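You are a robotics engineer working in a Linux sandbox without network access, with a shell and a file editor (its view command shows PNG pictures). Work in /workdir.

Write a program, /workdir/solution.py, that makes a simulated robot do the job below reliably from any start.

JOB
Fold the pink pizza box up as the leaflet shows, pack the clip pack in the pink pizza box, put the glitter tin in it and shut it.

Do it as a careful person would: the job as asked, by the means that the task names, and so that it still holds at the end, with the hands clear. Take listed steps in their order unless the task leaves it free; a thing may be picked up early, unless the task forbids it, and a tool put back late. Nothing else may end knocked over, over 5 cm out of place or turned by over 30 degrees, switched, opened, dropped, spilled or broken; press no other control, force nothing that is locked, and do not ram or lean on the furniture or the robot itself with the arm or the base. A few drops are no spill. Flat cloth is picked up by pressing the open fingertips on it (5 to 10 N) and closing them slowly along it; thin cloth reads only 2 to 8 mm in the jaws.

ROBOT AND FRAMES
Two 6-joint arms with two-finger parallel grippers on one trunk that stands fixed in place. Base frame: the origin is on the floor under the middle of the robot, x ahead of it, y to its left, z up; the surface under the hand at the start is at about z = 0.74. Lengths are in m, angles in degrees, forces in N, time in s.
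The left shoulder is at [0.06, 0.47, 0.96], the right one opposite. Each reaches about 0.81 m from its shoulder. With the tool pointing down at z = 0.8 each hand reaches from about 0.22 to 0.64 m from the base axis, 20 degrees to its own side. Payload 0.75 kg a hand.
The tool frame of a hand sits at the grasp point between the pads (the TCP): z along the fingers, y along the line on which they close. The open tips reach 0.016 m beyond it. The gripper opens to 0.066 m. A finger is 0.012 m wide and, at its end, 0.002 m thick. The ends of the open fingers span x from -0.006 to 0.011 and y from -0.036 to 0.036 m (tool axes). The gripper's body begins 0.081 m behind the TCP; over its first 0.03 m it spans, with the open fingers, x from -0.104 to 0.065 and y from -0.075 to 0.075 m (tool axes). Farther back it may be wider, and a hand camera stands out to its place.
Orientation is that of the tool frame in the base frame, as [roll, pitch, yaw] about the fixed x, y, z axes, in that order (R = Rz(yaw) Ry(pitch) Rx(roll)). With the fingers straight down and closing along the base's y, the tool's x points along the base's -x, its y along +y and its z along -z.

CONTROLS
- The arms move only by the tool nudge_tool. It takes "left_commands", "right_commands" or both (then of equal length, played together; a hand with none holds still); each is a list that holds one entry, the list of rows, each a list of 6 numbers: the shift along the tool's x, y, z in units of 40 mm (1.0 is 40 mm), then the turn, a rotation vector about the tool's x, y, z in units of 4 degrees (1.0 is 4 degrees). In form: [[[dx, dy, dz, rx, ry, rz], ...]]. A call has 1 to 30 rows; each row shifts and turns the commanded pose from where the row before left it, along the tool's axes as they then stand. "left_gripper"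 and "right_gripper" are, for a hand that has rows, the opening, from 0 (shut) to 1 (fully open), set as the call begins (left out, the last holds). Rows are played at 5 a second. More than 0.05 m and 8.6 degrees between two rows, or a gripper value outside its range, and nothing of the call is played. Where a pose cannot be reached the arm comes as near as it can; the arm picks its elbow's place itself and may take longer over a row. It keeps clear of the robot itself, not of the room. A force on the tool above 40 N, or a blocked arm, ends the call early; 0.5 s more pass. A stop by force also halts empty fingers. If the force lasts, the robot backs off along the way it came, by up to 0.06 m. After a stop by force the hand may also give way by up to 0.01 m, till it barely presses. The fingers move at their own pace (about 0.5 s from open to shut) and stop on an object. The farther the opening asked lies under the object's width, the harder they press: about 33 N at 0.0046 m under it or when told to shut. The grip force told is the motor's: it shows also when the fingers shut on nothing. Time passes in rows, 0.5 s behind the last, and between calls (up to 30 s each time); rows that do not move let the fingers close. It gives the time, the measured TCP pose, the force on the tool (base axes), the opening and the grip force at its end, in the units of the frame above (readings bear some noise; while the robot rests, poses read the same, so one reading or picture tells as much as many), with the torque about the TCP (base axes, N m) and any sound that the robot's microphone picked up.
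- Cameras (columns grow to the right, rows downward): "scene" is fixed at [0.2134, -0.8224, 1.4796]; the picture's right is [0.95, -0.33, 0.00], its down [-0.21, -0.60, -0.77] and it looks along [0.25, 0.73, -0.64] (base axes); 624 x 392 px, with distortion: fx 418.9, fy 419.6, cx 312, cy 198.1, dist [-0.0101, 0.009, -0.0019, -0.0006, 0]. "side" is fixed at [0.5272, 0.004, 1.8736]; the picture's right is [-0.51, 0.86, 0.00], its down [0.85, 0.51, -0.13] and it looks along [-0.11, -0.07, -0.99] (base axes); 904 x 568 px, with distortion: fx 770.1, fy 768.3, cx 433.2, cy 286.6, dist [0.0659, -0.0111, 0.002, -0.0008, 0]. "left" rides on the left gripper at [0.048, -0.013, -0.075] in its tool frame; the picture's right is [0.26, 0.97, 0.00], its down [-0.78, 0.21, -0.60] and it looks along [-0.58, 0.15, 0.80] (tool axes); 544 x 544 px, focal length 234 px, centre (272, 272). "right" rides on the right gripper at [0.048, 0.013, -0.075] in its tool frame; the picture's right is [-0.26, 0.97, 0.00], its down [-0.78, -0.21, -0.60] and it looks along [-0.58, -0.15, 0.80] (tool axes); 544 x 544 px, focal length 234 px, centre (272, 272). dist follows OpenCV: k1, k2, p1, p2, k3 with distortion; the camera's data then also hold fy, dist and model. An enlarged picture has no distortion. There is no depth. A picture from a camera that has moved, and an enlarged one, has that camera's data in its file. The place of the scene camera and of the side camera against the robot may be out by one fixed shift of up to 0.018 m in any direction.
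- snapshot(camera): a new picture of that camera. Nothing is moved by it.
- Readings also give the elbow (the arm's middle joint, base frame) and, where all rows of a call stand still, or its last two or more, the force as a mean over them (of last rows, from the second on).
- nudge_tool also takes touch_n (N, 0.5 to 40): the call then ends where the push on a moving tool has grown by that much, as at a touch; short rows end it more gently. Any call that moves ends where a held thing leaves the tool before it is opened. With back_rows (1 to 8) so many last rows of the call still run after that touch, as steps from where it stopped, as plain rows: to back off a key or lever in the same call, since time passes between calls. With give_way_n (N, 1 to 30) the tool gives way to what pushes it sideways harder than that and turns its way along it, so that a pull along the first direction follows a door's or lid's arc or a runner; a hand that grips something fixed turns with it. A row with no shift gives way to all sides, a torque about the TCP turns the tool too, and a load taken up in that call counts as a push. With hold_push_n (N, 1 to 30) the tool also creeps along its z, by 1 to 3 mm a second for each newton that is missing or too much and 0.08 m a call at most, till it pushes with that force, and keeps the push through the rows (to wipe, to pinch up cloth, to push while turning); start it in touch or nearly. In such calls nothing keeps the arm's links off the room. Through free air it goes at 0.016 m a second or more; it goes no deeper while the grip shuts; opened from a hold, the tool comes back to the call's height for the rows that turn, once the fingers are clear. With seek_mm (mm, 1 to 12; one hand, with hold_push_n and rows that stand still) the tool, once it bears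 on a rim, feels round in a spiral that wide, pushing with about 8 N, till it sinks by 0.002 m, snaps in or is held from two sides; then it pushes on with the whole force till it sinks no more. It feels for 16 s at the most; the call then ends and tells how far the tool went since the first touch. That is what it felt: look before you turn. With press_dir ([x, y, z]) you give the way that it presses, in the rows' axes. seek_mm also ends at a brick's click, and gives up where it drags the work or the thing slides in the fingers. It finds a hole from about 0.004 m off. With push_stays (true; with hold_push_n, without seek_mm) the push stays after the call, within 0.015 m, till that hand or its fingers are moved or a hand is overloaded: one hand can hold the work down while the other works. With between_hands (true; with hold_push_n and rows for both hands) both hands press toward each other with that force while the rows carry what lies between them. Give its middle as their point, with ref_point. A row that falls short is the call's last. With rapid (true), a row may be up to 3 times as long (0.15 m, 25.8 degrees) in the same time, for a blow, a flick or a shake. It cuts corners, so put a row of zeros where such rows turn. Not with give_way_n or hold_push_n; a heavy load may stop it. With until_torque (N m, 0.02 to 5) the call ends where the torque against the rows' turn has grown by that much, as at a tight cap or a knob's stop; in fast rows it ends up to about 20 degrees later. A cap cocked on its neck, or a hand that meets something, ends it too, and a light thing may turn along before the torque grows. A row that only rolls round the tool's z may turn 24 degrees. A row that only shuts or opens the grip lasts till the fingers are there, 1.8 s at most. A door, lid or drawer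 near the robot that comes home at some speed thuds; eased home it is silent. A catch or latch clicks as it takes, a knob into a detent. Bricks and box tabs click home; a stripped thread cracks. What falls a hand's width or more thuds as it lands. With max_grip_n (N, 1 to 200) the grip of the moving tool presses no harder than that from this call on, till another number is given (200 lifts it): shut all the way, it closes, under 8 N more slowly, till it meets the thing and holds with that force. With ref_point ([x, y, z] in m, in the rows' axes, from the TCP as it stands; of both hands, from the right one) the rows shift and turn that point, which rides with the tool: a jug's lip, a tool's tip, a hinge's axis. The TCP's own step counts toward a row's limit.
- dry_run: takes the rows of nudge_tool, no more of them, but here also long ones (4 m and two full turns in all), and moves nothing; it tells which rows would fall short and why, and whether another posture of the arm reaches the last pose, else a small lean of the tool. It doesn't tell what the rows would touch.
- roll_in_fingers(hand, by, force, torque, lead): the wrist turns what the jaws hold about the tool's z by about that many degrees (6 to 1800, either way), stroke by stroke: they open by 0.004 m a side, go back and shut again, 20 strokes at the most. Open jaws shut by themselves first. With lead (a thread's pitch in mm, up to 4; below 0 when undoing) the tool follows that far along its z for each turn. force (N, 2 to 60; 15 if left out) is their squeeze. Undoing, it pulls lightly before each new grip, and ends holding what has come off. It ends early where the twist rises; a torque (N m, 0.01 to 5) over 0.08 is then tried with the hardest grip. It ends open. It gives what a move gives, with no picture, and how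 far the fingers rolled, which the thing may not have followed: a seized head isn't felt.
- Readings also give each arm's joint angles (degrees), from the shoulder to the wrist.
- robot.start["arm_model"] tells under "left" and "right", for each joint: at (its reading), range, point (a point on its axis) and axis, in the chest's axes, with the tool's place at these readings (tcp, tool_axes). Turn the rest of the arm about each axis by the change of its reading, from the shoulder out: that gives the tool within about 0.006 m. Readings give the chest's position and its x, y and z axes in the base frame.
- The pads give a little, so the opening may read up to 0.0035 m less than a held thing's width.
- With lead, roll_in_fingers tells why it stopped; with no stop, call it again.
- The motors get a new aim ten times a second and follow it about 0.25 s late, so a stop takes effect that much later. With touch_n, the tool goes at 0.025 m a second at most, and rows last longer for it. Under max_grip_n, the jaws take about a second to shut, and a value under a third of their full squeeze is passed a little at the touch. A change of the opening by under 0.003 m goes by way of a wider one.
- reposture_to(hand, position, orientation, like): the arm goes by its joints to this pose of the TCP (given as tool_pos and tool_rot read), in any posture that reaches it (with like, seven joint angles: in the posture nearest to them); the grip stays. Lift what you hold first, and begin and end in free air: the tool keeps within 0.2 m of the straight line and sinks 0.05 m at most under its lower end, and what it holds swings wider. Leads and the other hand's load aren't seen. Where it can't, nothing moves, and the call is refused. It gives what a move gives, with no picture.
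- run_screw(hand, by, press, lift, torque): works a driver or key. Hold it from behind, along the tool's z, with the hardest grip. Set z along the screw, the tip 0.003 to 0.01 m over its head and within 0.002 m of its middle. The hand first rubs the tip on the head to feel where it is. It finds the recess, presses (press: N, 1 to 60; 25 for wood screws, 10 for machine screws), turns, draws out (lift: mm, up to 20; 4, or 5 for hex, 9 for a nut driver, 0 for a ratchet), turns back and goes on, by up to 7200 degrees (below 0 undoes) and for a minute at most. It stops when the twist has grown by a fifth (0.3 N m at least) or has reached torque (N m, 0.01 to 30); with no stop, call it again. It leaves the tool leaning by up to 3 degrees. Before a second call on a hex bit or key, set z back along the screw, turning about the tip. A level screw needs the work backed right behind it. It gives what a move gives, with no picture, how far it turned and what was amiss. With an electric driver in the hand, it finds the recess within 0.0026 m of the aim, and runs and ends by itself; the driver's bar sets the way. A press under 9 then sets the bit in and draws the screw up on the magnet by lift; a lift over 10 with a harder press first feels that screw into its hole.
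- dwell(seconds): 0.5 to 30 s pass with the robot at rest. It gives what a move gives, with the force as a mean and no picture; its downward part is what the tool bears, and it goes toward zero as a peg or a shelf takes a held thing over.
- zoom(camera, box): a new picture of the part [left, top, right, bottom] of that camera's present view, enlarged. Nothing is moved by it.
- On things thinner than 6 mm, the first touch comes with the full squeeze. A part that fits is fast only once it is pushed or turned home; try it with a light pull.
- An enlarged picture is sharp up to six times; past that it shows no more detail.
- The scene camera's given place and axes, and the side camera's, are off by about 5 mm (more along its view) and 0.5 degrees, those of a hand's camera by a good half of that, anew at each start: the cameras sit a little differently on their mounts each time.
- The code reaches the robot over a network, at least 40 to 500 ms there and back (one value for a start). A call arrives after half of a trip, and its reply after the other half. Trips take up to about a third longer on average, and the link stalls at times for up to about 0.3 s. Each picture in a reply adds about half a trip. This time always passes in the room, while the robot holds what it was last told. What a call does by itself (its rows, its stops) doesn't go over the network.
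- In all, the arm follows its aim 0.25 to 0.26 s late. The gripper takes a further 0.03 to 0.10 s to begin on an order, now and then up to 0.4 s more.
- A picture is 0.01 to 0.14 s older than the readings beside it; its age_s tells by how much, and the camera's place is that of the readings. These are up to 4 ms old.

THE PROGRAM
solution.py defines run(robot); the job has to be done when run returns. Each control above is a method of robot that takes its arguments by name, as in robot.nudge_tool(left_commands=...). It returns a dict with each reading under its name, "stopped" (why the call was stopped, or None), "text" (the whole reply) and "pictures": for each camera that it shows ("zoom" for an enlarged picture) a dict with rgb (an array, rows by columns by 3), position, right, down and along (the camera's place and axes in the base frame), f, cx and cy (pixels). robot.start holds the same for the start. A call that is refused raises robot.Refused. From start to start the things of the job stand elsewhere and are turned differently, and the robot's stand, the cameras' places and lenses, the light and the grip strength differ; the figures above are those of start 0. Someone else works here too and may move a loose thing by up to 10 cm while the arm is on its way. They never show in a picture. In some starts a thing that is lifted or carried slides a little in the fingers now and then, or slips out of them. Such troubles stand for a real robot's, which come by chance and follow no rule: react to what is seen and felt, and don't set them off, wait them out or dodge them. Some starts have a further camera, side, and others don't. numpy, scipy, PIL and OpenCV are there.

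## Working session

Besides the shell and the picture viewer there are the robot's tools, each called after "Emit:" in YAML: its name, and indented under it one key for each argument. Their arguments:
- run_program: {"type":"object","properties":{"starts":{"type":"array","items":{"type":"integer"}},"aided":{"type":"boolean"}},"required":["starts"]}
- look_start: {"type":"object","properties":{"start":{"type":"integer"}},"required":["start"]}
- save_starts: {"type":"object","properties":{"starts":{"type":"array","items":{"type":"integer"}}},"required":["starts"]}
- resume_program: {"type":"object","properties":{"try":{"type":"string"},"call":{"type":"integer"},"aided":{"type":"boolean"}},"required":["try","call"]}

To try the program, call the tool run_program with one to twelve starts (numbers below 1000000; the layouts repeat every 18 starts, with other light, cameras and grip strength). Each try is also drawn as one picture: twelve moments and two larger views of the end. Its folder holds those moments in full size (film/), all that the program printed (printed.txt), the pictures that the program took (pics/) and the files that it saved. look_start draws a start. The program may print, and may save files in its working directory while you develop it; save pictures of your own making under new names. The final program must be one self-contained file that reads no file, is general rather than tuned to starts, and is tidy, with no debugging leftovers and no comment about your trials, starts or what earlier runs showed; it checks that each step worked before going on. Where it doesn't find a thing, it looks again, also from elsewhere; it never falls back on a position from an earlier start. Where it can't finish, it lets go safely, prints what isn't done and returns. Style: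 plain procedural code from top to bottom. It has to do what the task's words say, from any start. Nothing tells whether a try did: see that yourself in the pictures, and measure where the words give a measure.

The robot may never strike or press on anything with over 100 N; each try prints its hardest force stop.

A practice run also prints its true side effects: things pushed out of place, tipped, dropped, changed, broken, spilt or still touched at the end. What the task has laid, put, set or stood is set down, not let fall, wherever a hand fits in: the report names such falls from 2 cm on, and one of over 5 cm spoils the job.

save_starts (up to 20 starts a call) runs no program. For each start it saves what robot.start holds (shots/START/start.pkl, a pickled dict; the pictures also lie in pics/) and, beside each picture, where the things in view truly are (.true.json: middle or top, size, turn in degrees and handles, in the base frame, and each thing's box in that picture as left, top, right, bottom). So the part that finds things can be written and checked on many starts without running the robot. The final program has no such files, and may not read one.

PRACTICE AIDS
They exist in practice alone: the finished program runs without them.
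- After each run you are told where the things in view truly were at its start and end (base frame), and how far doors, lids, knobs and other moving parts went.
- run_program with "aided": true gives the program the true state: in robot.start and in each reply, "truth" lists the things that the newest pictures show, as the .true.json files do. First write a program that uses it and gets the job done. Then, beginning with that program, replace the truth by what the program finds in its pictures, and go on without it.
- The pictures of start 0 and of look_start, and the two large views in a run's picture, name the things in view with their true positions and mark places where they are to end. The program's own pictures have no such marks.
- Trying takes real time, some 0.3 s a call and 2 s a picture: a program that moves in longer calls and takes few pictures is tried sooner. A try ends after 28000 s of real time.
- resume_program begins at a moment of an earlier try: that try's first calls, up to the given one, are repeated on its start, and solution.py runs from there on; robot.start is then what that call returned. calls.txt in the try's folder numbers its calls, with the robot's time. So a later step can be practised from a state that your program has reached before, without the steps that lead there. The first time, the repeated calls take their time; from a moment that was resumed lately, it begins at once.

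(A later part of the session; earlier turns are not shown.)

```bash
cd /workdir && cat src/job.py
```

```text
# The steps of the job. Each one looks first, leaves out what is done, and checks its work, so it can be run again.

# Place of the fingertips (x, distance to the hand's own side, height), tilt and roll, for the views of the flat blank.
FLAT_VIEWS = [(0.36, 0.2, 0.2, 0, 0), (0.41, 0.16, 0.17, 15, 70), (0.34, 0.22, 0.14, 20, -60),
              (0.42, 0.16, 0.2, -8, 20), (0.36, 0.16, 0.12, 25, 140), (0.38, 0.2, 0.16, 0, -130)]
# Poses of the box at which the arms have room for each part of the work.
SIDE_PLACES = {'near': (0.405, -0.19, -0.07), 'far': (0.36, -0.19, 0)}
FRONT_EAR_PLACES = {'near': (0.405, -0.19, -0.07), 'far': (0.335, -0.2, 0)}
ROLL_PLACE = (0.34, -0.105, 0)
LID_PLACES = {'near': (0.41, -0.1, -0.03), 'far': (0.365, -0.1, 0)}
PACKING_PLACE = (0.39, -0.095, 0)


def require(condition, trouble):
    if not condition:
        raise Setback(trouble)


def find_blank(attempt):
    for hand in HANDS:
        point = np.array([0.33, SIDE[hand] * 0.2, TABLE + 0.24])
        fly(hand, (point, leaning(hand, point, 0)))
    shots = []
    for x, aside, height, tilt, roll in FLAT_VIEWS:
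        for hand in HANDS:
            point = np.array([x - 0.015 * attempt, SIDE[hand] * aside - 0.045 - 0.025 * attempt, TABLE + height])
            fly(hand, (point, leaning(hand, point, tilt, roll)))
        shots += [take_picture(hand) for hand in HANDS]
    BOX['pose'] = np.array([x, -0.1, 0])
    BOX['pose'] = search(shots)
    calibrate(shots)
    require(calibrate(shots) >= 3, 'the flat blank is not seen clearly')


def side_walls(attempt):
    def tow(wall, goal):
        release('left')
        hold_wall('right', wall, 0, goal)
        release('right')

    if attempt:
        look('right', 0, -30, swing('near', 0, 96), swing('far', 0, 96))
    park('right')
    for side in ('near', 'far') if BOX['pose'][0] > 0.42 else ('far', 'near'):
        standing = max(SIGNS, key=BOX['angles'].get)
        if BOX['angles'][side] > 82:
            continue
        if BOX['angles'][standing] > 60:
            tow(standing, SIDE_PLACES[side])
        pin('left', 185, 35)
        if not crease('right', side, -60, 82, 173, WALL_PINCHES):
            tow(side, SIDE_PLACES[side])
            pin('left', 185, 35)
            require(crease('right', side, -60, 82, 173, WALL_PINCHES), 'the %s wall is out of reach' % side)
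    release('left')


def front_ears(attempt):
    for side in ('near', 'far'):
        ear = side + ' front ear'
        look('left', 0, 110, swing(ear, -60, 108))
        if BOX['angles'][ear] < 72:
            if side == 'near' and BOX['pose'][0] < 0.385:
                hold_wall('right', 'far', 0, FRONT_EAR_PLACES[side])
                release('right')
                look('left', 0, 110)
            hold_wall('right', side, 12, FRONT_EAR_PLACES[side])
            look('left', 0, 110, swing(ear, -60, 108))
            fold_ear('left', side, 'front', 162 + 4 * attempt)
            look('left', 0, 110, swing(ear, -60, 108))
            require(BOX['angles'][ear] > 72, 'the %s does not stay in' % ear)


def front_wall(attempt):
    look('left', 0, 110, FRONT_GUESSES)
    if BOX['angles']['front'] < 22:
        hold_wall('right', 'far', 12, FRONT_EAR_PLACES['far'])
        look('left', 0, 110)
        raise_front('left')
        look('left', 0, 110, FRONT_GUESSES)
        require(BOX['angles']['front'] > 22, 'the front wall does not stay up')


def inner_wall(attempt):
    if attempt:
        look('left', 0, 80, FRONT_GUESSES)
    if BOX['angles']['front'] > 80 and BOX['angles']['top'] + BOX['angles']['inner'] > 160:
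        hold_wall('left', 'front', 8, ROLL_PLACE)
    else:
        WORLD['clicked'] = False
        if np.abs((BOX['pose'] - ROLL_PLACE) * [1, 1, 0.2]).max() > 0.015:
            hold_wall('right', 'far', 12, ROLL_PLACE)
        release('right')
        pin('right', -45, 45)
        look('left', 0, 110, FRONT_GUESSES)
        roll_front('left')
    if not WORLD['clicked']:
        press_tabs('right')
    release('left')
    park('right')
    look('left', 0, 60, FRONT_GUESSES)
    require(BOX['angles']['front'] > 80 and WORLD['clicked'], 'the tabs have not clicked home')


def back_ears(attempt):
    if attempt:
        look('left', 0, 60)
    for side in ('far', 'near'):
        ear = side + ' back ear'
        hold_wall('left', 'front', 8, LID_PLACES[side], *LID_PLACES.values())
        look('right', 0, -150, swing(ear, -60, 108))
        if BOX['angles'][ear] < 76:
            fold_ear('right', side, 'back', 165 + 3 * attempt)
            look('right', 0, -150, swing(ear, -60, 108))
            require(BOX['angles'][ear] > 76, 'the %s does not stay in' % ear)


def wings_and_flap(attempt):
    if attempt:
        look('right', 0, -200, swing('near wing', 0, 108), swing('far wing', 0, 108), swing('flap', 0, 108))
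        look('left', 0, 60)
    for name, side, spot, goal, bend, pinches in (('near wing', 'near', -230, 82, 165, WING_PINCHES),
                                                  ('far wing', 'far', -230, 82, 165, WING_PINCHES),
                                                  ('flap', 'far', 0, 70, 148, WALL_PINCHES)):
        if BOX['angles'][name] < goal:
            hold_wall('left', 'front', 8, LID_PLACES[side], *LID_PLACES.values())
            require(crease('right', name, spot - 20 * attempt, goal, bend, pinches), 'the %s is out of reach' % name)


def back_wall(attempt):
    if attempt:
        look('right', 0, -200, OPEN_LID_GUESSES)
        look('left', 0, 60)
    if BOX['angles']['back'] < 12:
        hold_wall('left', 'front', 8, PACKING_PLACE)
        look('right', 0, -200)
        raise_back('right')
        look('right', 0, -200, OPEN_LID_GUESSES)
        require(BOX['angles']['back'] > 12, 'the back wall has not taken its crease')
    hold_wall('left', 'front', 0, PACKING_PLACE)
    release('left')


def clip_pack(attempt):
    look('left', 0, 60)
    WORLD['pack'] = stow('left', 'clip pack', (0, 180), [(42, 15, -90), (-42, 15, -90)])


def glitter_tin(attempt):
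    look('left', 0, 60)
    stow('left', 'glitter tin', range(-135, 91, 45), [(-42 * np.sign(WORLD['pack'][0]), 35, -60)])


def lid(attempt):
    look('left', 0, 30, *([LID_GUESSES] if attempt else []))
    backstop('left')
    shut_lid('right')
    release('left')
    park('right')
    look('left', 0, 0, LID_GUESSES)
    require(BOX['angles']['back'] + BOX['angles']['lid'] > 175, 'the lid does not stay shut')


STEPS = [(find_blank, 'finding the blank'), (side_walls, 'the side walls'), (front_ears, 'the front ears'),
         (front_wall, 'the front wall'), (inner_wall, 'the inner wall and its tabs'), (back_ears, 'the back ears'),
         (wings_and_flap, "the lid's wings and flap"), (back_wall, 'the back wall'), (clip_pack, 'packing the clip pack'),
         (glitter_tin, 'putting in the glitter tin'), (lid, 'shutting the lid')]


def clear_hands():
    for hand in HANDS:
        try:
            release(hand)
            park(hand)
        except Setback as trouble:
            print('Could not clear the %s hand: %s.' % (hand, trouble))


def run(robot):
    set_up(robot)
    for number, (step, what) in enumerate(STEPS):
        for attempt in range(4):
            try:
                step(attempt)
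                break
            except Setback as trouble:
                print('Setback at %s: %s.' % (what, trouble))
                clear_hands()
        else:
            print('Not done: %s.' % '; '.join(left for _, left in STEPS[number:]))
            return
    clear_hands()
    print('The box is folded, packed and shut.')
```

```bash
cd /workdir && sed -n 295,330p src/moves.py; cat src/box.py src/dbg.py; cat /tmp/x_pinch.py
```

```text
            R = stroke_tool(hand, at(*place, 3) - out * inset, out, steps)
        except Setback:
            if rest < 50:
                raise
            return False
        if not count or not is_over(hand, (at(*place, 0), R), 0.06, 25):
            fly(hand, (at(*place, 0), R), 0.13)
        if count and flat:
            first_stroke(hand, at(*place, 0), out, R, length, force, *pinches[pinched % len(pinches)])
            pinched += 1
        elif count:
            stroke(hand, at(*place, 3) - out * inset + EZ * tip_down(R), out, R, steps, force - 4 * (rest > 12))
            bend += 4 * (rest > 55)
        force = max(21, force - 2 * (WORLD['overloads'] > overloads))
        look(hand, *place, swing(name, 0, 108), *[swing(ear, -60, 0) for ear in family(name)[1:] if rest > 25], here=True)
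    raise Setback('the %s does not stay up' % name)


def against(point, normal, R, depth):
    """Pose at which the shut fingers touch a point from behind the normal, this far up from their tips."""
    n = unit(R.T @ normal * [1, 1, 0])
    reach = abs(n[1]) * (0.002 + 0.41 * depth) + abs(n[0]) * (0.005 + (0.2 if n[0] > 0 else 0.38) * depth)
    return point + R @ (EZ * depth - n * reach), R


def fold_ear(hand, side, end, bend):
    """Sweep an ear round its hinge with the shut fingertips."""
    ear, point = '%s %s ear' % (side, end), np.array([SIGNS[side] * 149, 138 if end == 'front' else -138, 0])
    angles = np.r_[BOX['angles'][ear] - 22, np.linspace(BOX['angles'][ear], bend, 11)]
    edge = [on(ear, point, {ear: angle}) for angle in angles]
    normals = [unit(on(ear, point + EZ, {ear: angle}) - place) for angle, place in zip(angles, edge)]
    choices = []
    for tilt in (0, 8, 16, 24, 32, 40):
        for skew in (0, 35, -35):
            for roll in (0, 60, -60, 120, -120):
                R = leaning(hand, edge[5], tilt, roll, skew)


TABLE = 0.74
SIGNS = {'far': 1, 'near': -1}


def mirrored(points, side):
    return [(side * u, v) for u, v in points]


def both_halves(points):
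    return points + mirrored(points, -1)[::-1]


# The blank in mm: u runs away from the robot, v toward the front wall. Parent, hinge point, hinge axis, outline.
PANELS = {
    'base': (None, None, None, both_halves([(101.5, -106.5), (101.5, 106.5)])),
    'front': ('base', (0, 106.5), (1, 0), both_halves([(101.5, 106.5), (103, 114), (103, 155.7)])),
    'top': ('front', (0, 155.7), (1, 0), both_halves([(99, 155.7), (99, 162.4)])),
    'inner': ('top', (0, 162.4), (1, 0),
              both_halves([(99, 162.4), (96, 209.5), (73, 209.5), (71, 212.5), (41, 212.5), (39, 209.5)])),
    'back': ('base', (0, -106.5), (-1, 0), both_halves([(102, -155.8), (102, -106.5)])),
    'lid': ('back', (0, -155.8), (-1, 0), both_halves([(98, -359), (98, -155.8)])),
    'flap': ('lid', (0, -359), (-1, 0), both_halves([(81, -400.5), (93, -359)]))}
for NAME, SIGN in SIGNS.items():
    PANELS[NAME] = ('base', (SIGN * 101.5, 0), (0, -SIGN),
                    mirrored([(101.5, -103.2), (150.7, -103.2), (150.7, 103.2), (101.5, 103.2)], SIGN))
    PANELS[NAME + ' front ear'] = (NAME, (0, 103.2), (1, 0),
                                   mirrored([(104.5, 103.2), (149, 103.2), (149, 143.5), (139, 163), (104.5, 163)], SIGN))
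    PANELS[NAME + ' back ear'] = (NAME, (0, -103.2), (-1, 0),
                                  mirrored([(104.5, -103.2), (104.5, -159.5), (139, -159.5), (149, -139), (149, -103.2)], SIGN))
    PANELS[NAME + ' wing'] = ('lid', (SIGN * 97, 0), (0, -SIGN),
                              mirrored([(98, -162), (98, -352), (138.5, -337), (138.5, -207), (131, -191), (122, -178),
                                        (113, -168.5), (106, -163.5)], SIGN))
HINGES = list(PANELS)[1:]
# Where the middle of the base lies (x, y, heading in rad) and how far each hinge is bent, as last seen.
BOX = {'pose': np.zeros(3), 'angles': dict.fromkeys(HINGES, 0.0)}


def way(u, v, z):
    """A direction of the box in the base frame."""
    return turn([0, 0, BOX['pose'][2]]) @ np.array([u, v, z], float)


def at(u, v, z):
    """A point given in mm from the middle of the box, in the base frame."""
    return way(u, v, z) / 1000 + [BOX['pose'][0], BOX['pose'][1], TABLE]


def frames(pose, angles):
    """For each panel, the matrix and offset that take a point of the flat blank (mm) to the base frame."""
    found = {'base': (turn([0, 0, pose[2]]) / 1000, np.array([pose[0], pose[1], TABLE]))}
    for name, (parent, point, axis, _) in PANELS.items():
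        if parent:
            (M, t), hinge, R = found[parent], np.r_[point, 1.5], about(np.r_[axis, 0], angles.get(name, 0))
            found[name] = (M @ R, t + M @ (hinge - R @ hinge))
    return found


def on(panel, point, changes=None):
    """Where a point of the flat blank is, with the hinges as last seen but for these changes."""
    M, t = frames(BOX['pose'], {**BOX['angles'], **(changes or {})})[panel]
    return M @ np.array(point, float) + t


def box_height():
    return max(on(name, (u, v, 1.5))[2] for name, panel in PANELS.items() for u, v in panel[3]) - TABLE


def carried(pose, goal):
    """Where a pose comes to lie when it moves with the box to a new place."""
    spin = turn([0, 0, goal[2] - BOX['pose'][2]])
    return spin @ (pose[0] - at(0, 0, 0)) + [goal[0], goal[1], TABLE], spin @ pose[1]


# ---- development wrapper (not part of the final program)
import pickle, time, base64, sys, builtins, traceback, copy
np.set_printoptions(precision=1,suppress=True,linewidth=200)
SHORT={'right side':'near','left side':'far','right front ear':'near front ear','left front ear':'far front ear','right back ear':'near back ear','left back ear':'far back ear','front wall':'front','wall top':'top','inner wall':'inner','back wall':'back','lid':'lid','right lid wing':'near wing','left lid wing':'far wing','lid flap':'flap'}
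DBG={'said':{},'reply':{},'true':{}}
def ab(k): return k if ' ' not in k else ''.join(w[0] for w in k.split())
def true_angles(truth): return {SHORT[t['name'][15:]]:t['now'] for t in truth if 'now' in t and t['name'][15:] in SHORT}
def true_box(truth):
    b=[t for t in truth if t['name']=='pink pizza box']
    return (b[0]['centre'],b[0]['yaw'],b[0]['tilt']) if b else None
def local(p):
    b=BOX['pose']; return turn([0,0,-b[2]])@(p-[b[0],b[1],TABLE])*1000
_LOGF=open('log.txt','w')
def log(*a): builtins.print(*a,file=_LOGF,flush=True)
def print(*a):
    log('!!',*a); builtins.print(*a)
    if sys.exc_info()[0]: log('!!   '+' > '.join(f.name for f in traceback.extract_tb(sys.exc_info()[2]) if f.name[0]!='_'))
def caller(skip=('move','follow','play','_p','caller','say','_j','_u','_f','_e','<genexpr>')):
    f=sys._getframe()
    while f.f_code.co_name in skip: f=f.f_back
    return f.f_code.co_name
def say(tag,h):
    r=DBG['reply']; I=lambda v:','.join('%.0f'%x for x in v); truth=r.get('truth',[])
    s='%s n%d t%.0f %s %s e%s F%s w%.1f '%(tag,WORLD['robot'].n,r['time'],h[0],I(local(true_pose(h)[0])),I(local(true_pose(h)[0])-local(aimed(h)[0])),I(turn([0,0,-BOX['pose'][2]])@ARM[h]['force']),1000*ARM[h]['width'])
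    ta=true_angles(truth); old=DBG['said']
    s+=' '.join('%s=%.0f'%(ab(k),v) for k,v in sorted(ta.items()) if abs(v-old.get(k,0))>1)
    old.update({k:v for k,v in ta.items() if abs(v-old.get(k,0))>1}); b=true_box(truth)
    if b: s+=' B%d,%d,%.0f'%(*(np.array(b[0][:2])*1000),b[1]%360-180)+(' z%d tilt%d'%(b[0][2]*1000-741,b[2]) if b[2] or b[0][2]>.743 else '')
    if ARM[h]['holds'] in GOODS or tag in('stow',): s+=''.join(' %s%s'%(t['name'][0],I(np.r_[local(np.array(t['centre'])),t.get('tilt',0)])) for t in truth if t['name'] in GOODS)
    log(s)
class Counted:
    def __init__(s,r,n): s.r=r; s.n=n; s.start=r.start; s.Refused=r.Refused; s.is_fake=type(r).__name__=='R'
    def __getattr__(s,k):
        def _c(**kw):
            s.n+=1; r=getattr(s.r,k)(**kw)
            if k=='snapshot':
                DBG['truth']=r.get('truth',[])
                if not s.is_fake: pickle.dump((kw,{c:{a:b for a,b in p.items() if a!='rgb'} for c,p in r['pictures'].items()},r.get('truth'),ARM,BOX),open('snap%03d.pkl'%s.n,'wb'))
            else:
                DBG['reply']=r; odd=[l[:110] for l in r['text'].split('\n') if 'out of reach' in l or 'heard' in l]
                if r['stopped'] or odd: log('CUT' if r['stopped'] else 'NOTE','n%d'%s.n,(r['stopped'] or '')[11:85],*odd)
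            return r
        return _c
_play,_jump,_update,_track,_set_up,_find,_easiest,_cal=play,jump,update_box,track,set_up,find_good,easiest,calibrate
def _p(hand,*a,**k):
    ok=_play(hand,*a,**k); say(caller(),hand); return ok
def _t(*a):
    DBG['seen']=_track(*a); return DBG['seen']
def _u(shot,groups,slack):
    t=time.process_time(); old=dict(BOX['angles']); ok=_update(shot,groups,slack); s=DBG['seen']; ta=true_angles(DBG['truth']); b=true_box(DBG['truth']); sd=dict(zip(HINGES,np.sqrt(np.diag(s['covariance']))[9:]))
    loose=[n for g in groups for n in g[0]]
    if not WORLD['robot'].is_fake: pickle.dump((groups,slack),open('look%03d.pkl'%WORLD['robot'].n,'wb'))
    log('SEEN' if ok else 'UNSEEN','n%d'%WORLD['robot'].n,shot['hand'][0],'%d/%d'%(s['matched'].sum(),s['expected'].sum()),'P%d,%d,%.0f'%(*(s['pose'][:2]*1000),np.degrees(s['pose'][2])),'d%.0f,%.0f'%tuple((s['pose'][:2]-b[0][:2])*1000) if b else '',
        ' '.join('%s=%.0f%s%s'%(ab(n),s['angles'][n],'(%.0f)'%ta[n] if n in ta else '','~%.0f'%sd[n] if sd[n]>2.5 else '') for n in HINGES if n in loose or abs(s['angles'][n]-ta.get(n,old[n]))>4),'%.1fs'%(time.process_time()-t))
    return ok
def _f(shot,name,*a):
    r=_find(shot,name,*a); t=[x for x in DBG['truth'] if x['name']==name]
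    log('GOOD n%d'%WORLD['robot'].n,name,r and (r[0][:2]*1000,round(r[1])),t and (np.array(t[0]['centre'])*1000,t[0]['yaw']+90,t[0].get('tilt'))); return r
def _e(hand,choices,shared=None,least=-1.0):
    c=_easiest(hand,choices,shared,least); r=1000*min(room(hand,p) for p in c[:shared]); e=ease(hand,c)
    if r<8 or e<.5: log('TIGHT',hand,caller(),[x[0] is c for x in choices].index(True),'room %.0f ease %.2f'%(r,e))
    return c
def _k(shots):
    t=time.process_time(); n=_cal(shots); b=true_box(WORLD['robot'].start.get('truth',[])); log('CAL',n,BOX['pose']*[1000,1000,57.3],b and (np.array(b[0])*1000,b[1]%360-180),'%.0fs'%(time.process_time()-t)); return n
play,update_box,track,find_good,easiest,calibrate=_p,_u,_t,_f,_e,_k
def _wrap(f):
    def _s(attempt):
        f(attempt); pickle.dump((f.__name__,WORLD['robot'].n,ARM,BOX,{k:v for k,v in WORLD.items() if k!='robot'}),open('cp_%s.pkl'%f.__name__,'wb')); log('CP',f.__name__,WORLD['robot'].n,'t%.0f'%DBG['reply'].get('time',0))
    _s.name=f.__name__; return _s
STEPS[:]=[(_wrap(f),w) for f,w in STEPS]
def set_up(robot):
    DBG['reply']=robot.start
    if RESUME:
        name,n,a,b,w=pickle.loads(base64.b64decode(RESUME)); ARM.update(a); BOX.update(b); WORLD.update(w); del STEPS[:[f.name for f,_ in STEPS].index(name)+1]
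        WORLD['robot']=Counted(robot,n)
    else: _set_up(robot); WORLD['robot']=Counted(robot,0)

def trial(hand,name,hinge,out,R,length,force,variant,delta,top=12):
    inner, width = hinge - out * 0.012 + EZ * (0.003 + tip_down(R)), 0.012 + length
    R=about(cross(out,EZ),delta)@R
    press = bear(hand, inner, out, R, min(OPEN, width + 0.009), force)
    slip=true_pose(hand)[0]-aimed(hand)[0]; slid=slip@out; G=10; pull=10
    if variant[-1]=='z':
        inner=inner+EZ*slip[2]
        move(hand,[jaws(inner,out,R,-2,width+.009)],push=[0,0,-15]); press=float(np.clip(18+force-ARM[hand]['force'][2],8,force+5))
    inner, width = inner + out * 0.002, width - 0.002; rolls=[]
    if variant[0]=='0':
        follow(hand, [jaws(inner, out, R, roll, width) for roll in (-2, -2, -4.2, -4.2, -2.4, -2.4)],[-EZ * press - out * pull * part for part in (0, 0, 0, 0.4, 0.8, 1)], grip=width - 0.001)
    elif variant[0]=='1':
        follow(hand, [jaws(inner, out, R, roll, width) for roll in (-2, -2, -4.2, -4.2, -2.4, -2.4)],[-EZ * press - out * pull * part for part in (0, 0, 0, 0.4, 0.8, 1)], grip=width - slid - 0.005,max_grip_n=8)
    else:
        follow(hand, [jaws(inner, out, R, -2, width)]*6,[-EZ * press - out * pull * part for part in (0, 0, 0.3, 0.7, 1, 1)], grip=length-.003,max_grip_n=8); rolls=[-4.2,-4.2,-2.2]; G=8
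    w1=ARM[hand]['width']; F=ARM[hand]['force'][2]
    ok=follow(hand, [jaws(inner, out, R, roll, width - 0.002) for roll in rolls+list(np.arange(5.5,top+1,5.5))],[-EZ * press - out * pull], grip=length - .003, max_grip_n=G)
    a=true_angles(DBG['reply']['truth']).get(name,-9)
    log('TRIAL',name,variant,delta,'slid%.1f ez%.1f F%.0f w%.1f>%.1f'%(slid*1e3,slip[2]*1e3,F,w1*1e3,ARM[hand]['width']*1e3),'ang',round(a),'' if ok else 'cut')
    ease_off(hand, inner, out, R)

def exp(attempt):
    if attempt: return
    park('right')
    side = 'near' if BOX['pose'][0] > 0.42 else 'far'
    pin('left',185,35); crease('right', side, -60, 60, 173, WALL_PINCHES)
    for name, pl in (('near wing','near'),('far wing','far')):
        release('left'); hold_wall('right', side, 0, LID_PLACES[pl]); release('right')
        pin('left', 90, 35)
        s=SIGNS[pl]; place=(s*97,-230); length=.0415
        force=np.interp(from_shoulder('right', at(*place, 0)), [0.25, 0.45], [24, 29])
        for k,(variant,delta,top) in enumerate([(v,d,12) for d in (0,1.3,-1.3) for v in ('0','1','2','1z')]+[('1z' if pl=='near' else '2z',0,33)]):
            out=way(s,0,0); R=stroke_tool('right',at(*place,3)-out*.009,out,stroke_plan(length,0,.009,38))
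            if not k: fly('right',(at(*place,0),R),.13)
            look('right',*place,here=True); out=way(s,0,0); R=stroke_tool('right',at(*place,3)-out*.009,out,stroke_plan(length,0,.009,38))
            trial('right',name,at(*place,0),out,R,length,force,variant,delta,top)
        look('right',*place,swing(name,0,60),here=True)
STEPS[1:]=[(_wrap(exp),'exp')]
```

```bash
cd /workdir && cat src/see.py
```

```text
def card_shapes():
    """Each panel as a convex solid (planes, and which of them are pink) and as points along its outline (mm)."""
    outlines = {name: np.array(panel[3], np.float32) for name, panel in PANELS.items()}
    solids, borders = {}, {}

    def sides(outline):
        sense = np.sign(cv2.contourArea(outline, True))
        return [(a, b, sense * unit([b[1] - a[1], a[0] - b[0], 0])) for a, b in zip(outline, np.roll(outline, -1, 0))]

    for name, outline in outlines.items():
        planes, points = [(0, 0, 1, 3, True), (0, 0, -1, 0, True)], []
        for a, b, out in sides(cv2.convexHull(outline[outline[:, 1] < 211])[:, 0]):
            beyond = tuple(map(float, (a + b) / 2 + out[:2] * 0.5))
            hinge = any(cv2.pointPolygonTest(outlines[other], beyond, False) > 0 for other in outlines if other != name)
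            planes.append((*out, out[:2] @ a, hinge))
        for a, b, _ in sides(outline):
            length = np.linalg.norm(b - a)
            if length > 8:
                points += [(*(a + (b - a) * s / length), 0, *(b - a) / length, 0) for s in np.linspace(3, length - 3, int(length / 6) + 1)]
        solids[name], borders[name] = np.array(planes, float), np.array(points, float)
    return solids, borders


SOLIDS, BORDERS = card_shapes()


def camera_pose(hand, shot):
    """Calibrated place and axes (right, down and along, as columns) of the camera that took a picture."""
    (p, R), (p2, R2), mount = chain(hand, shot['q'])[:2], true_pose(hand, shot['q']), ARM[hand]['mount']
    axes = np.column_stack([shot[key] for key in ('right', 'down', 'along')])
    return p2 + R2 @ (R.T @ (shot['position'] - p) + mount[:3]), R2 @ turn(mount[3:]) @ R.T @ axes


def develop(hand, picture):
    """A picture with its camera's pose and three layers: pinkness, brightness and what the black arms hide."""
    shot = dict(picture, q=ARM[hand]['q'].copy(), hand=hand)
    rgb = cv2.GaussianBlur(np.asarray(picture['rgb'], np.float32), (0, 0), 0.6)
    pink, light = rgb @ np.float32([0.6, -1, 0.4]), rgb.mean(2) + 10
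    dark = np.uint8((light < 0.42 * np.percentile(light, 75)) & (pink < 0.12 * light))
    hidden = cv2.dilate(cv2.morphologyEx(dark, cv2.MORPH_OPEN, np.ones((7, 7))), np.ones((3, 3)))
    shot.update(layers=np.dstack([pink, light, 1 - np.float32(hidden)]), camera=camera_pose(hand, shot))
    return shot


def take_picture(hand):
    return develop(hand, WORLD['robot'].snapshot(camera=hand)['pictures'][hand])


def project(shot, camera, points):
    seen = (points - camera[0]) @ camera[1]
    return shot['f'] * seen[..., :2] / np.maximum(seen[..., 2:], 1e-4) + [shot['cx'] - 0.5, shot['cy'] - 0.5]


def sample(image, pixels):
    return cv2.remap(image, np.float32(pixels.clip(-9, 9999)), None, cv2.INTER_LINEAR)


def pink_votes(shot, pixels):
    """From 1 where the picture is pink to -1 where it is not; 0 where that cannot be seen."""
    pink, light, clear = np.moveaxis(sample(shot['layers'], pixels), 2, 0)
    return np.clip(pink / (light + 1) * 20 - 1.5, -1, 1) * clear


def rays_through(shot, camera, pixels):
    return np.c_[(pixels - [shot['cx'] - 0.5, shot['cy'] - 0.5]) / shot['f'], np.ones(len(pixels))] @ camera[1].T


def cast(placed, origin, rays):
    """How far each ray goes till it meets the card, and whether it meets pink there and not a cut edge."""
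    depth, pink = np.full(len(rays), np.inf), np.zeros(len(rays), bool)
    for name, (M, t) in placed.items():
        normals = SOLIDS[name][:, :3] @ M.T * 1e6
        slope = normals @ rays.T + 1e-9
        reach = (SOLIDS[name][:, 3] - normals @ (origin - t))[:, None] / slope
        entries = np.where(slope < 0, reach, -np.inf)
        first = entries.max(0)
        hit = (first > 0) & (first < np.minimum(depth, np.where(slope > 0, reach, np.inf).min(0)))
        depth[hit], pink[hit] = first[hit], SOLIDS[name][entries[:, hit].argmax(0), 4] > 0
    return depth, pink


def outline_in(shot, camera, placed, names):
    """Points where pink card should end in a picture: their panel, flat place, pixel and the way out of the pink."""
    panel, flat, points, alongs = [], [], [], []
    for name in names:
        M, t = placed[name]
        for level in (0, 3):
            panel.append(np.full(len(BORDERS[name]), list(PANELS).index(name)))
            flat.append(BORDERS[name][:, :3] + [0, 0, level])
            points.append(flat[-1] @ M.T + t)
            alongs.append(BORDERS[name][:, 3:] @ M.T)
    panel, flat, points, alongs = map(np.concatenate, (panel, flat, points, alongs))
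    pixels = project(shot, camera, points)
    keep = sample(shot['layers'], pixels[None])[0, :, 2] > 0.99
    panel, flat, points, alongs, pixels = panel[keep], flat[keep], points[keep], alongs[keep], pixels[keep]
    normals = (project(shot, camera, points + alongs) - pixels)[:, ::-1] * [1, -1]
    normals /= np.linalg.norm(normals, axis=1)[:, None] + 1e-12
    probes = np.vstack([pixels + normals * k for k in (-2.2, -0.4, 0.4, 2.2)])
    depth, pink = cast(placed, camera[0], rays_through(shot, camera, probes))
    depth, pink = depth.reshape(4, -1), pink.reshape(4, -1)
    keep = ((np.abs(depth[1:3].min(0) - (points - camera[0]) @ camera[1][:, 2]) < 0.006)
            & (pink[0] == pink[1]) & (pink[1] != pink[2]) & (pink[2] == pink[3]))
    return panel[keep], flat[keep], pixels[keep], (normals * np.where(pink[0], 1, -1)[:, None])[keep]


def find_edges(shot, pixels, normals, span):
    """Along each normal, the offset of the best step from pink to anything else, and whether there is one."""
    if not len(pixels):
        return np.zeros(0), np.zeros(0, bool)
    offsets = np.arange(-span - 3, span + 3.1, 0.5)
    pink, light, clear = np.moveaxis(sample(shot['layers'], pixels[:, None] + normals[:, None] * offsets[:, None]), 2, 0)
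    tint = pink / (light + 1)
    inside, outside = tint[:, 1:-11], np.minimum(tint[:, 9:-3], tint[:, 11:-1])
    fall = pink[:, 4:-8] - pink[:, 8:-4]
    good = (inside > 0.045) & (outside < np.minimum(0.6 * inside, 0.14)) & (clear[:, 12:] > 0.5) & (fall > 0.2 * pink[:, 1:-11])
    best = np.argmax(good * fall / (1 + (offsets[6:-6] / span) ** 2), 1).clip(1, fall.shape[1] - 2)
    before, peak, after = (fall[np.arange(len(best)), best + k] for k in (-1, 0, 1))
    fine = np.clip((before - after) / np.minimum(before - 2 * peak + after, -1e-3), -2, 2) / 4
    return offsets[6:-6][best] + fine, good[np.arange(len(best)), best]


def fit(shot, pose, angles, spread, spans, start=None, skip=()):
    """Match the box to a picture. The unknowns are changes of its pose (3), of the camera (6) and of the hinges."""
    def state(x):
        changed = {name: angles[name] + change for name, change in zip(HINGES, x[9:])}
        return pose + x[:3], changed, (shot['camera'][0] + x[3:6], turn(x[6:9]) @ shot['camera'][1])

    def pixels_at(x):
        here, changed, camera = state(x)
        M, t = (np.array(part)[panel] for part in zip(*frames(here, changed).values()))
        return project(shot, camera, np.einsum('nij,nj->ni', M, flat) + t)

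    x = np.zeros(len(spread)) if start is None else start.copy()
    for span in spans:
        here, changed, camera = state(x)
        panel, flat, pixels, normals = outline_in(shot, camera, frames(here, changed), [n for n in PANELS if n not in skip])
        offsets, found = find_edges(shot, pixels, normals, span)
        J = np.column_stack([((pixels_at(x + step * 1e-3) - pixels) * normals).sum(1) * 1e3 for step in np.diag(spread)])
        change = np.zeros(len(x))
        for scale in np.geomspace(span / 2, max(0.6, span / 6), 8):
            weights = found / (1 + ((offsets - J @ change) / scale) ** 2) ** 2 / max(1.5, span / 2) ** 2
            H = (J.T * weights) @ J + np.eye(len(x))
            change = np.linalg.solve(H, (J.T * weights) @ offsets - x / spread)
        x += change * spread
    matched = found & (np.abs(offsets - J @ change) < 1.5)
    here, changed, camera = state(x)
    return {'x': x, 'pose': here, 'angles': changed, 'camera': camera, 'covariance': np.linalg.inv(H) * np.outer(spread, spread),
            'matched': np.bincount(panel[matched], minlength=len(PANELS)), 'expected': np.bincount(panel, minlength=len(PANELS))}


def family(name):
    """A panel and all that hang on it."""
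    return [name] + [member for child in PANELS if PANELS[child][0] == name for member in family(child)]


def best_guess(shot, seen, guesses):
    """Of several settings of some hinges, the one at which the card's outline and area match the picture best."""
    grid = np.mgrid[2:shot['rgb'].shape[1]:7, 2:shot['rgb'].shape[0]:7].reshape(2, -1).T
    camera, votes, scores = seen['camera'], pink_votes(shot, grid[None])[0], []
    for guess in guesses:
        placed = frames(seen['pose'], {**seen['angles'], **guess})
        offsets, found = find_edges(shot, *outline_in(shot, camera, placed, PANELS)[2:], 4)
        area = votes @ cast(placed, camera[0], rays_through(shot, camera, grid))[1]
        scores.append(np.sum(found / (1 + (offsets / 2) ** 2) - 0.3) + 0.4 * area)
    return guesses[int(np.argmax(scores))]


def track(shot, groups, slack):
    """Fit the box as last seen to a picture; each group holds guesses for hinges that may have moved."""
    angles, loose = dict(BOX['angles']), [name for guesses in groups for name in guesses[0]]
    spread = np.r_[slack, slack, 4 * slack, [0.0007] * 3, [0.003] * 3,
                   [8 if name in loose else 2 if abs(angles[name]) > 3 else 0.4 for name in HINGES]]
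    wide, skip = 8 + 1500 * slack, [member for name in loose for member in family(name)]
    best = None
    for spans in ((wide, wide / 2, 5), (5, 3), (2 * wide, wide, wide / 2, 5)):
        seen = fit(shot, BOX['pose'], angles, spread, spans, skip=skip if best is None or len(spans) == 2 else ())
        for guesses in groups:
            for name, angle in best_guess(shot, seen, guesses).items():
                angles[name] = seen['angles'][name] = angle
                seen['x'][9 + HINGES.index(name)] = 0
        seen = fit(shot, BOX['pose'], angles, spread, (8, 5, 3, 3), start=seen['x'])
        seen['share'] = seen['matched'].sum() / (seen['expected'].sum() + 5)
        if best is None or seen['share'] > best['share']:
            best = seen
        if best['share'] > 0.85:
            break
    return best


def update_box(shot, groups, slack):
    """Take over what a picture shows of the box. True if it fits the model and shows the first group of hinges."""
    def clear(names):
        places = [9 + HINGES.index(name) for name in names]
        return np.linalg.eigvalsh(seen['covariance'][np.ix_(places, places)])[0] < 4 ** 2

    seen = track(shot, groups, slack)
    if seen['share'] < 0.65 or seen['matched'].sum() < 40:
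        return False
    BOX['pose'] = seen['pose']
    for names in [[name] for name in HINGES] + [guesses[0] for guesses in groups]:
        if clear(names):
            BOX['angles'].update({name: seen['angles'][name] for name in names})
    return not groups or clear(groups[0][0])


def swing(name, low, high):
    """A group of guesses for one hinge."""
    return [{name: angle} for angle in range(low, high + 1, 6)]


def plane(xs, ys, height):
    return np.stack(np.meshgrid(xs, ys, [TABLE + height]), -1)[:, :, 0]


def search(shots):
    """Coarse pose of the box anywhere on the table: where its shape covers the pink best."""
    xs, ys, reach = np.arange(-0.4, 1.25, 0.006), np.arange(-1.1, 0.9, 0.006), np.arange(-75, 76) * 0.006
    votes = np.mean([pink_votes(shot, project(shot, shot['camera'], plane(xs, ys, 0))) for shot in shots], 0)
    pose, origin = BOX['pose'], shots[0]['camera'][0]
    for _ in range(2):
        rays = (plane(reach, reach, 0).reshape(-1, 3) @ turn([0, 0, pose[2]]).T + [pose[0], pose[1], 0]) - origin
        shape = np.float32(np.isfinite(cast(frames(pose, BOX['angles']), origin, rays)[0])).reshape(len(reach), -1)
        shape = 2 * shape - cv2.dilate(shape, np.ones((11, 11)))
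        found = []
        for yaw in range(-90, 91, 3):
            turned = cv2.warpAffine(shape, cv2.getRotationMatrix2D((75, 75), -yaw, 1), shape.shape)
            _, score, _, (i, j) = cv2.minMaxLoc(cv2.matchTemplate(votes, turned, cv2.TM_CCORR))
            found.append((score, xs[i + 75], ys[j + 75], np.radians(yaw)))
        pose = np.array(max(found)[1:])
    return pose


def calibrate(shots):
    """Fit each arm's joint offsets, its camera's mount and the blank's pose to pictures of the flat blank.

    Gives the number of pictures that agree with the result, for the hand that has fewer of them."""
    spread, measured = np.r_[[1e-6] * 3, [0.02] * 3, [0.1] * 3, [1e-3] * 14], []
    for shot in shots:
        shot['camera'] = camera_pose(shot['hand'], shot)
        seen = fit(shot, BOX['pose'], BOX['angles'], spread, (45, 30, 20, 12, 8, 5, 3, 3))
        if seen['matched'].sum() > max(60, 0.7 * seen['expected'].sum()):
            noise = seen['covariance'][3:9, 3:9] * 0.05 + np.diag([0.0004] * 3 + [0.001] * 3) ** 2
            measured.append((shot, seen['camera'], np.linalg.inv(np.linalg.cholesky(noise))))
    if len(measured) < 6:
        return 0
    prior = np.r_[np.tile(np.repeat([0.03, 0.003, 0.005, 0.002, 0.003], [6, 3, 3, 3, 3]), 2), 0.05, 0.05, 0.1]

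    def misfit(x):
        for hand, part in zip(HANDS, np.split(x[:36] * prior[:36], 2)):
            ARM[hand].update(offset=part[:6], mount=part[6:12], foot=part[12:])
        shift, spin, errors = np.r_[x[36:38] * prior[36:38], 0], turn([0, 0, x[38] * prior[38]]), [x]
        for shot, (position, axes), weight in measured:
            p, R = camera_pose(shot['hand'], shot)
            errors.append(weight @ np.r_[p - at(0, 0, 0) - shift - spin @ (position - at(0, 0, 0)), turn_of(R @ (spin @ axes).T)])
        return np.hstack(errors)

    x = least_squares(misfit, np.zeros(39), loss='soft_l1', f_scale=2).x
    errors = np.sqrt(np.mean(misfit(x)[39:].reshape(-1, 6) ** 2, 1))
    BOX['pose'] = BOX['pose'] + x[36:] * prior[36:]
    return min(sum(error < 2 and shot['hand'] == hand for error, (shot, _, _) in zip(errors, measured)) for hand in HANDS)


# Half the size of its top (mm), and its print as discs: place along the thing, radius and colour.
GOODS = {'clip pack': ((55, 25), [(0, 70, (205, 222, 212)), (-17.5, 12.5, (155, 125, 200)), (11, 12.5, (230, 232, 228)),
                                  (39.5, 12.5, (220, 118, 152))]),
         'glitter tin': ((26, 26), [(0, 25, (225, 180, 200)), (7, 8.5, (205, 70, 120))])}


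def tints(rgb):
    return np.float32(rgb) @ np.float32([[0, 1, 0], [0.9, -1.5, 0.6], [-1, 0, 1]]).T


def drawing(name, yaw, pitch):
    """What a thing's top looks like from above, and the part of the drawing that it and its rim fill."""
    (length, width), discs = GOODS[name]
    reach = np.arange(-(length + 10) // pitch, (length + 10) // pitch + 1) * pitch
    along, across = np.moveaxis((np.stack(np.meshgrid(reach, reach, [0]), -1)[:, :, 0] @ about(EZ, yaw))[..., :2], 2, 0)
    image = np.full(along.shape + (3,), 95.0)
    for place, radius, colour in discs:
        inside = np.minimum(radius - np.hypot(along - place, across), np.minimum(length - np.abs(along), width - np.abs(across)))
        image += np.clip(inside / pitch / 1.5 + 0.5, 0, 1)[..., None] * (colour - image)
    rim = (np.abs(along) < length + 3) & (np.abs(across) < width + 3) & (np.hypot(along, across) < discs[0][1] + 3)
    return tints(image), np.float32(rim)


def find_good(shot, name, centre, radius):
    """The middle and the heading of a thing that lies within this radius of a point, or None."""
    yaws = np.arange(0, 360, 8 if name == 'clip pack' else 30)
    for pitch in (3, 1):
        reach = np.arange(-radius - 0.07, radius + 0.07, pitch / 1000)
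        pixels = project(shot, shot['camera'], plane(centre[0] + reach, centre[1] + reach, 0.0235))
        top, found = tints(sample(shot['rgb'], pixels)), []
        for yaw in yaws:
            image, rim = drawing(name, yaw, pitch)
            image = (image - np.average(image, (0, 1), np.dstack([rim] * 3))) * rim[..., None]
            sums, squares = (cv2.filter2D(layer, -1, rim) for layer in (top, (top ** 2).sum(2)))
            match = sum(cv2.filter2D(top[..., k], -1, image[..., k]) for k in range(3))
            power = np.abs(squares - (sums ** 2).sum(2) / rim.sum()) + 300 * rim.sum()
            _, score, _, (i, j) = cv2.minMaxLoc(match / np.sqrt(power * (image ** 2).sum()))
            found.append((score, centre[0] + reach[i], centre[1] + reach[j], yaw))
        score, *centre, yaw = max(found)
        radius, yaws = 0.006, yaw + (yaws[1] - yaws[0]) * np.linspace(-1, 1, 11)
    return (np.r_[centre, TABLE], yaw) if score > 0.6 else None
```

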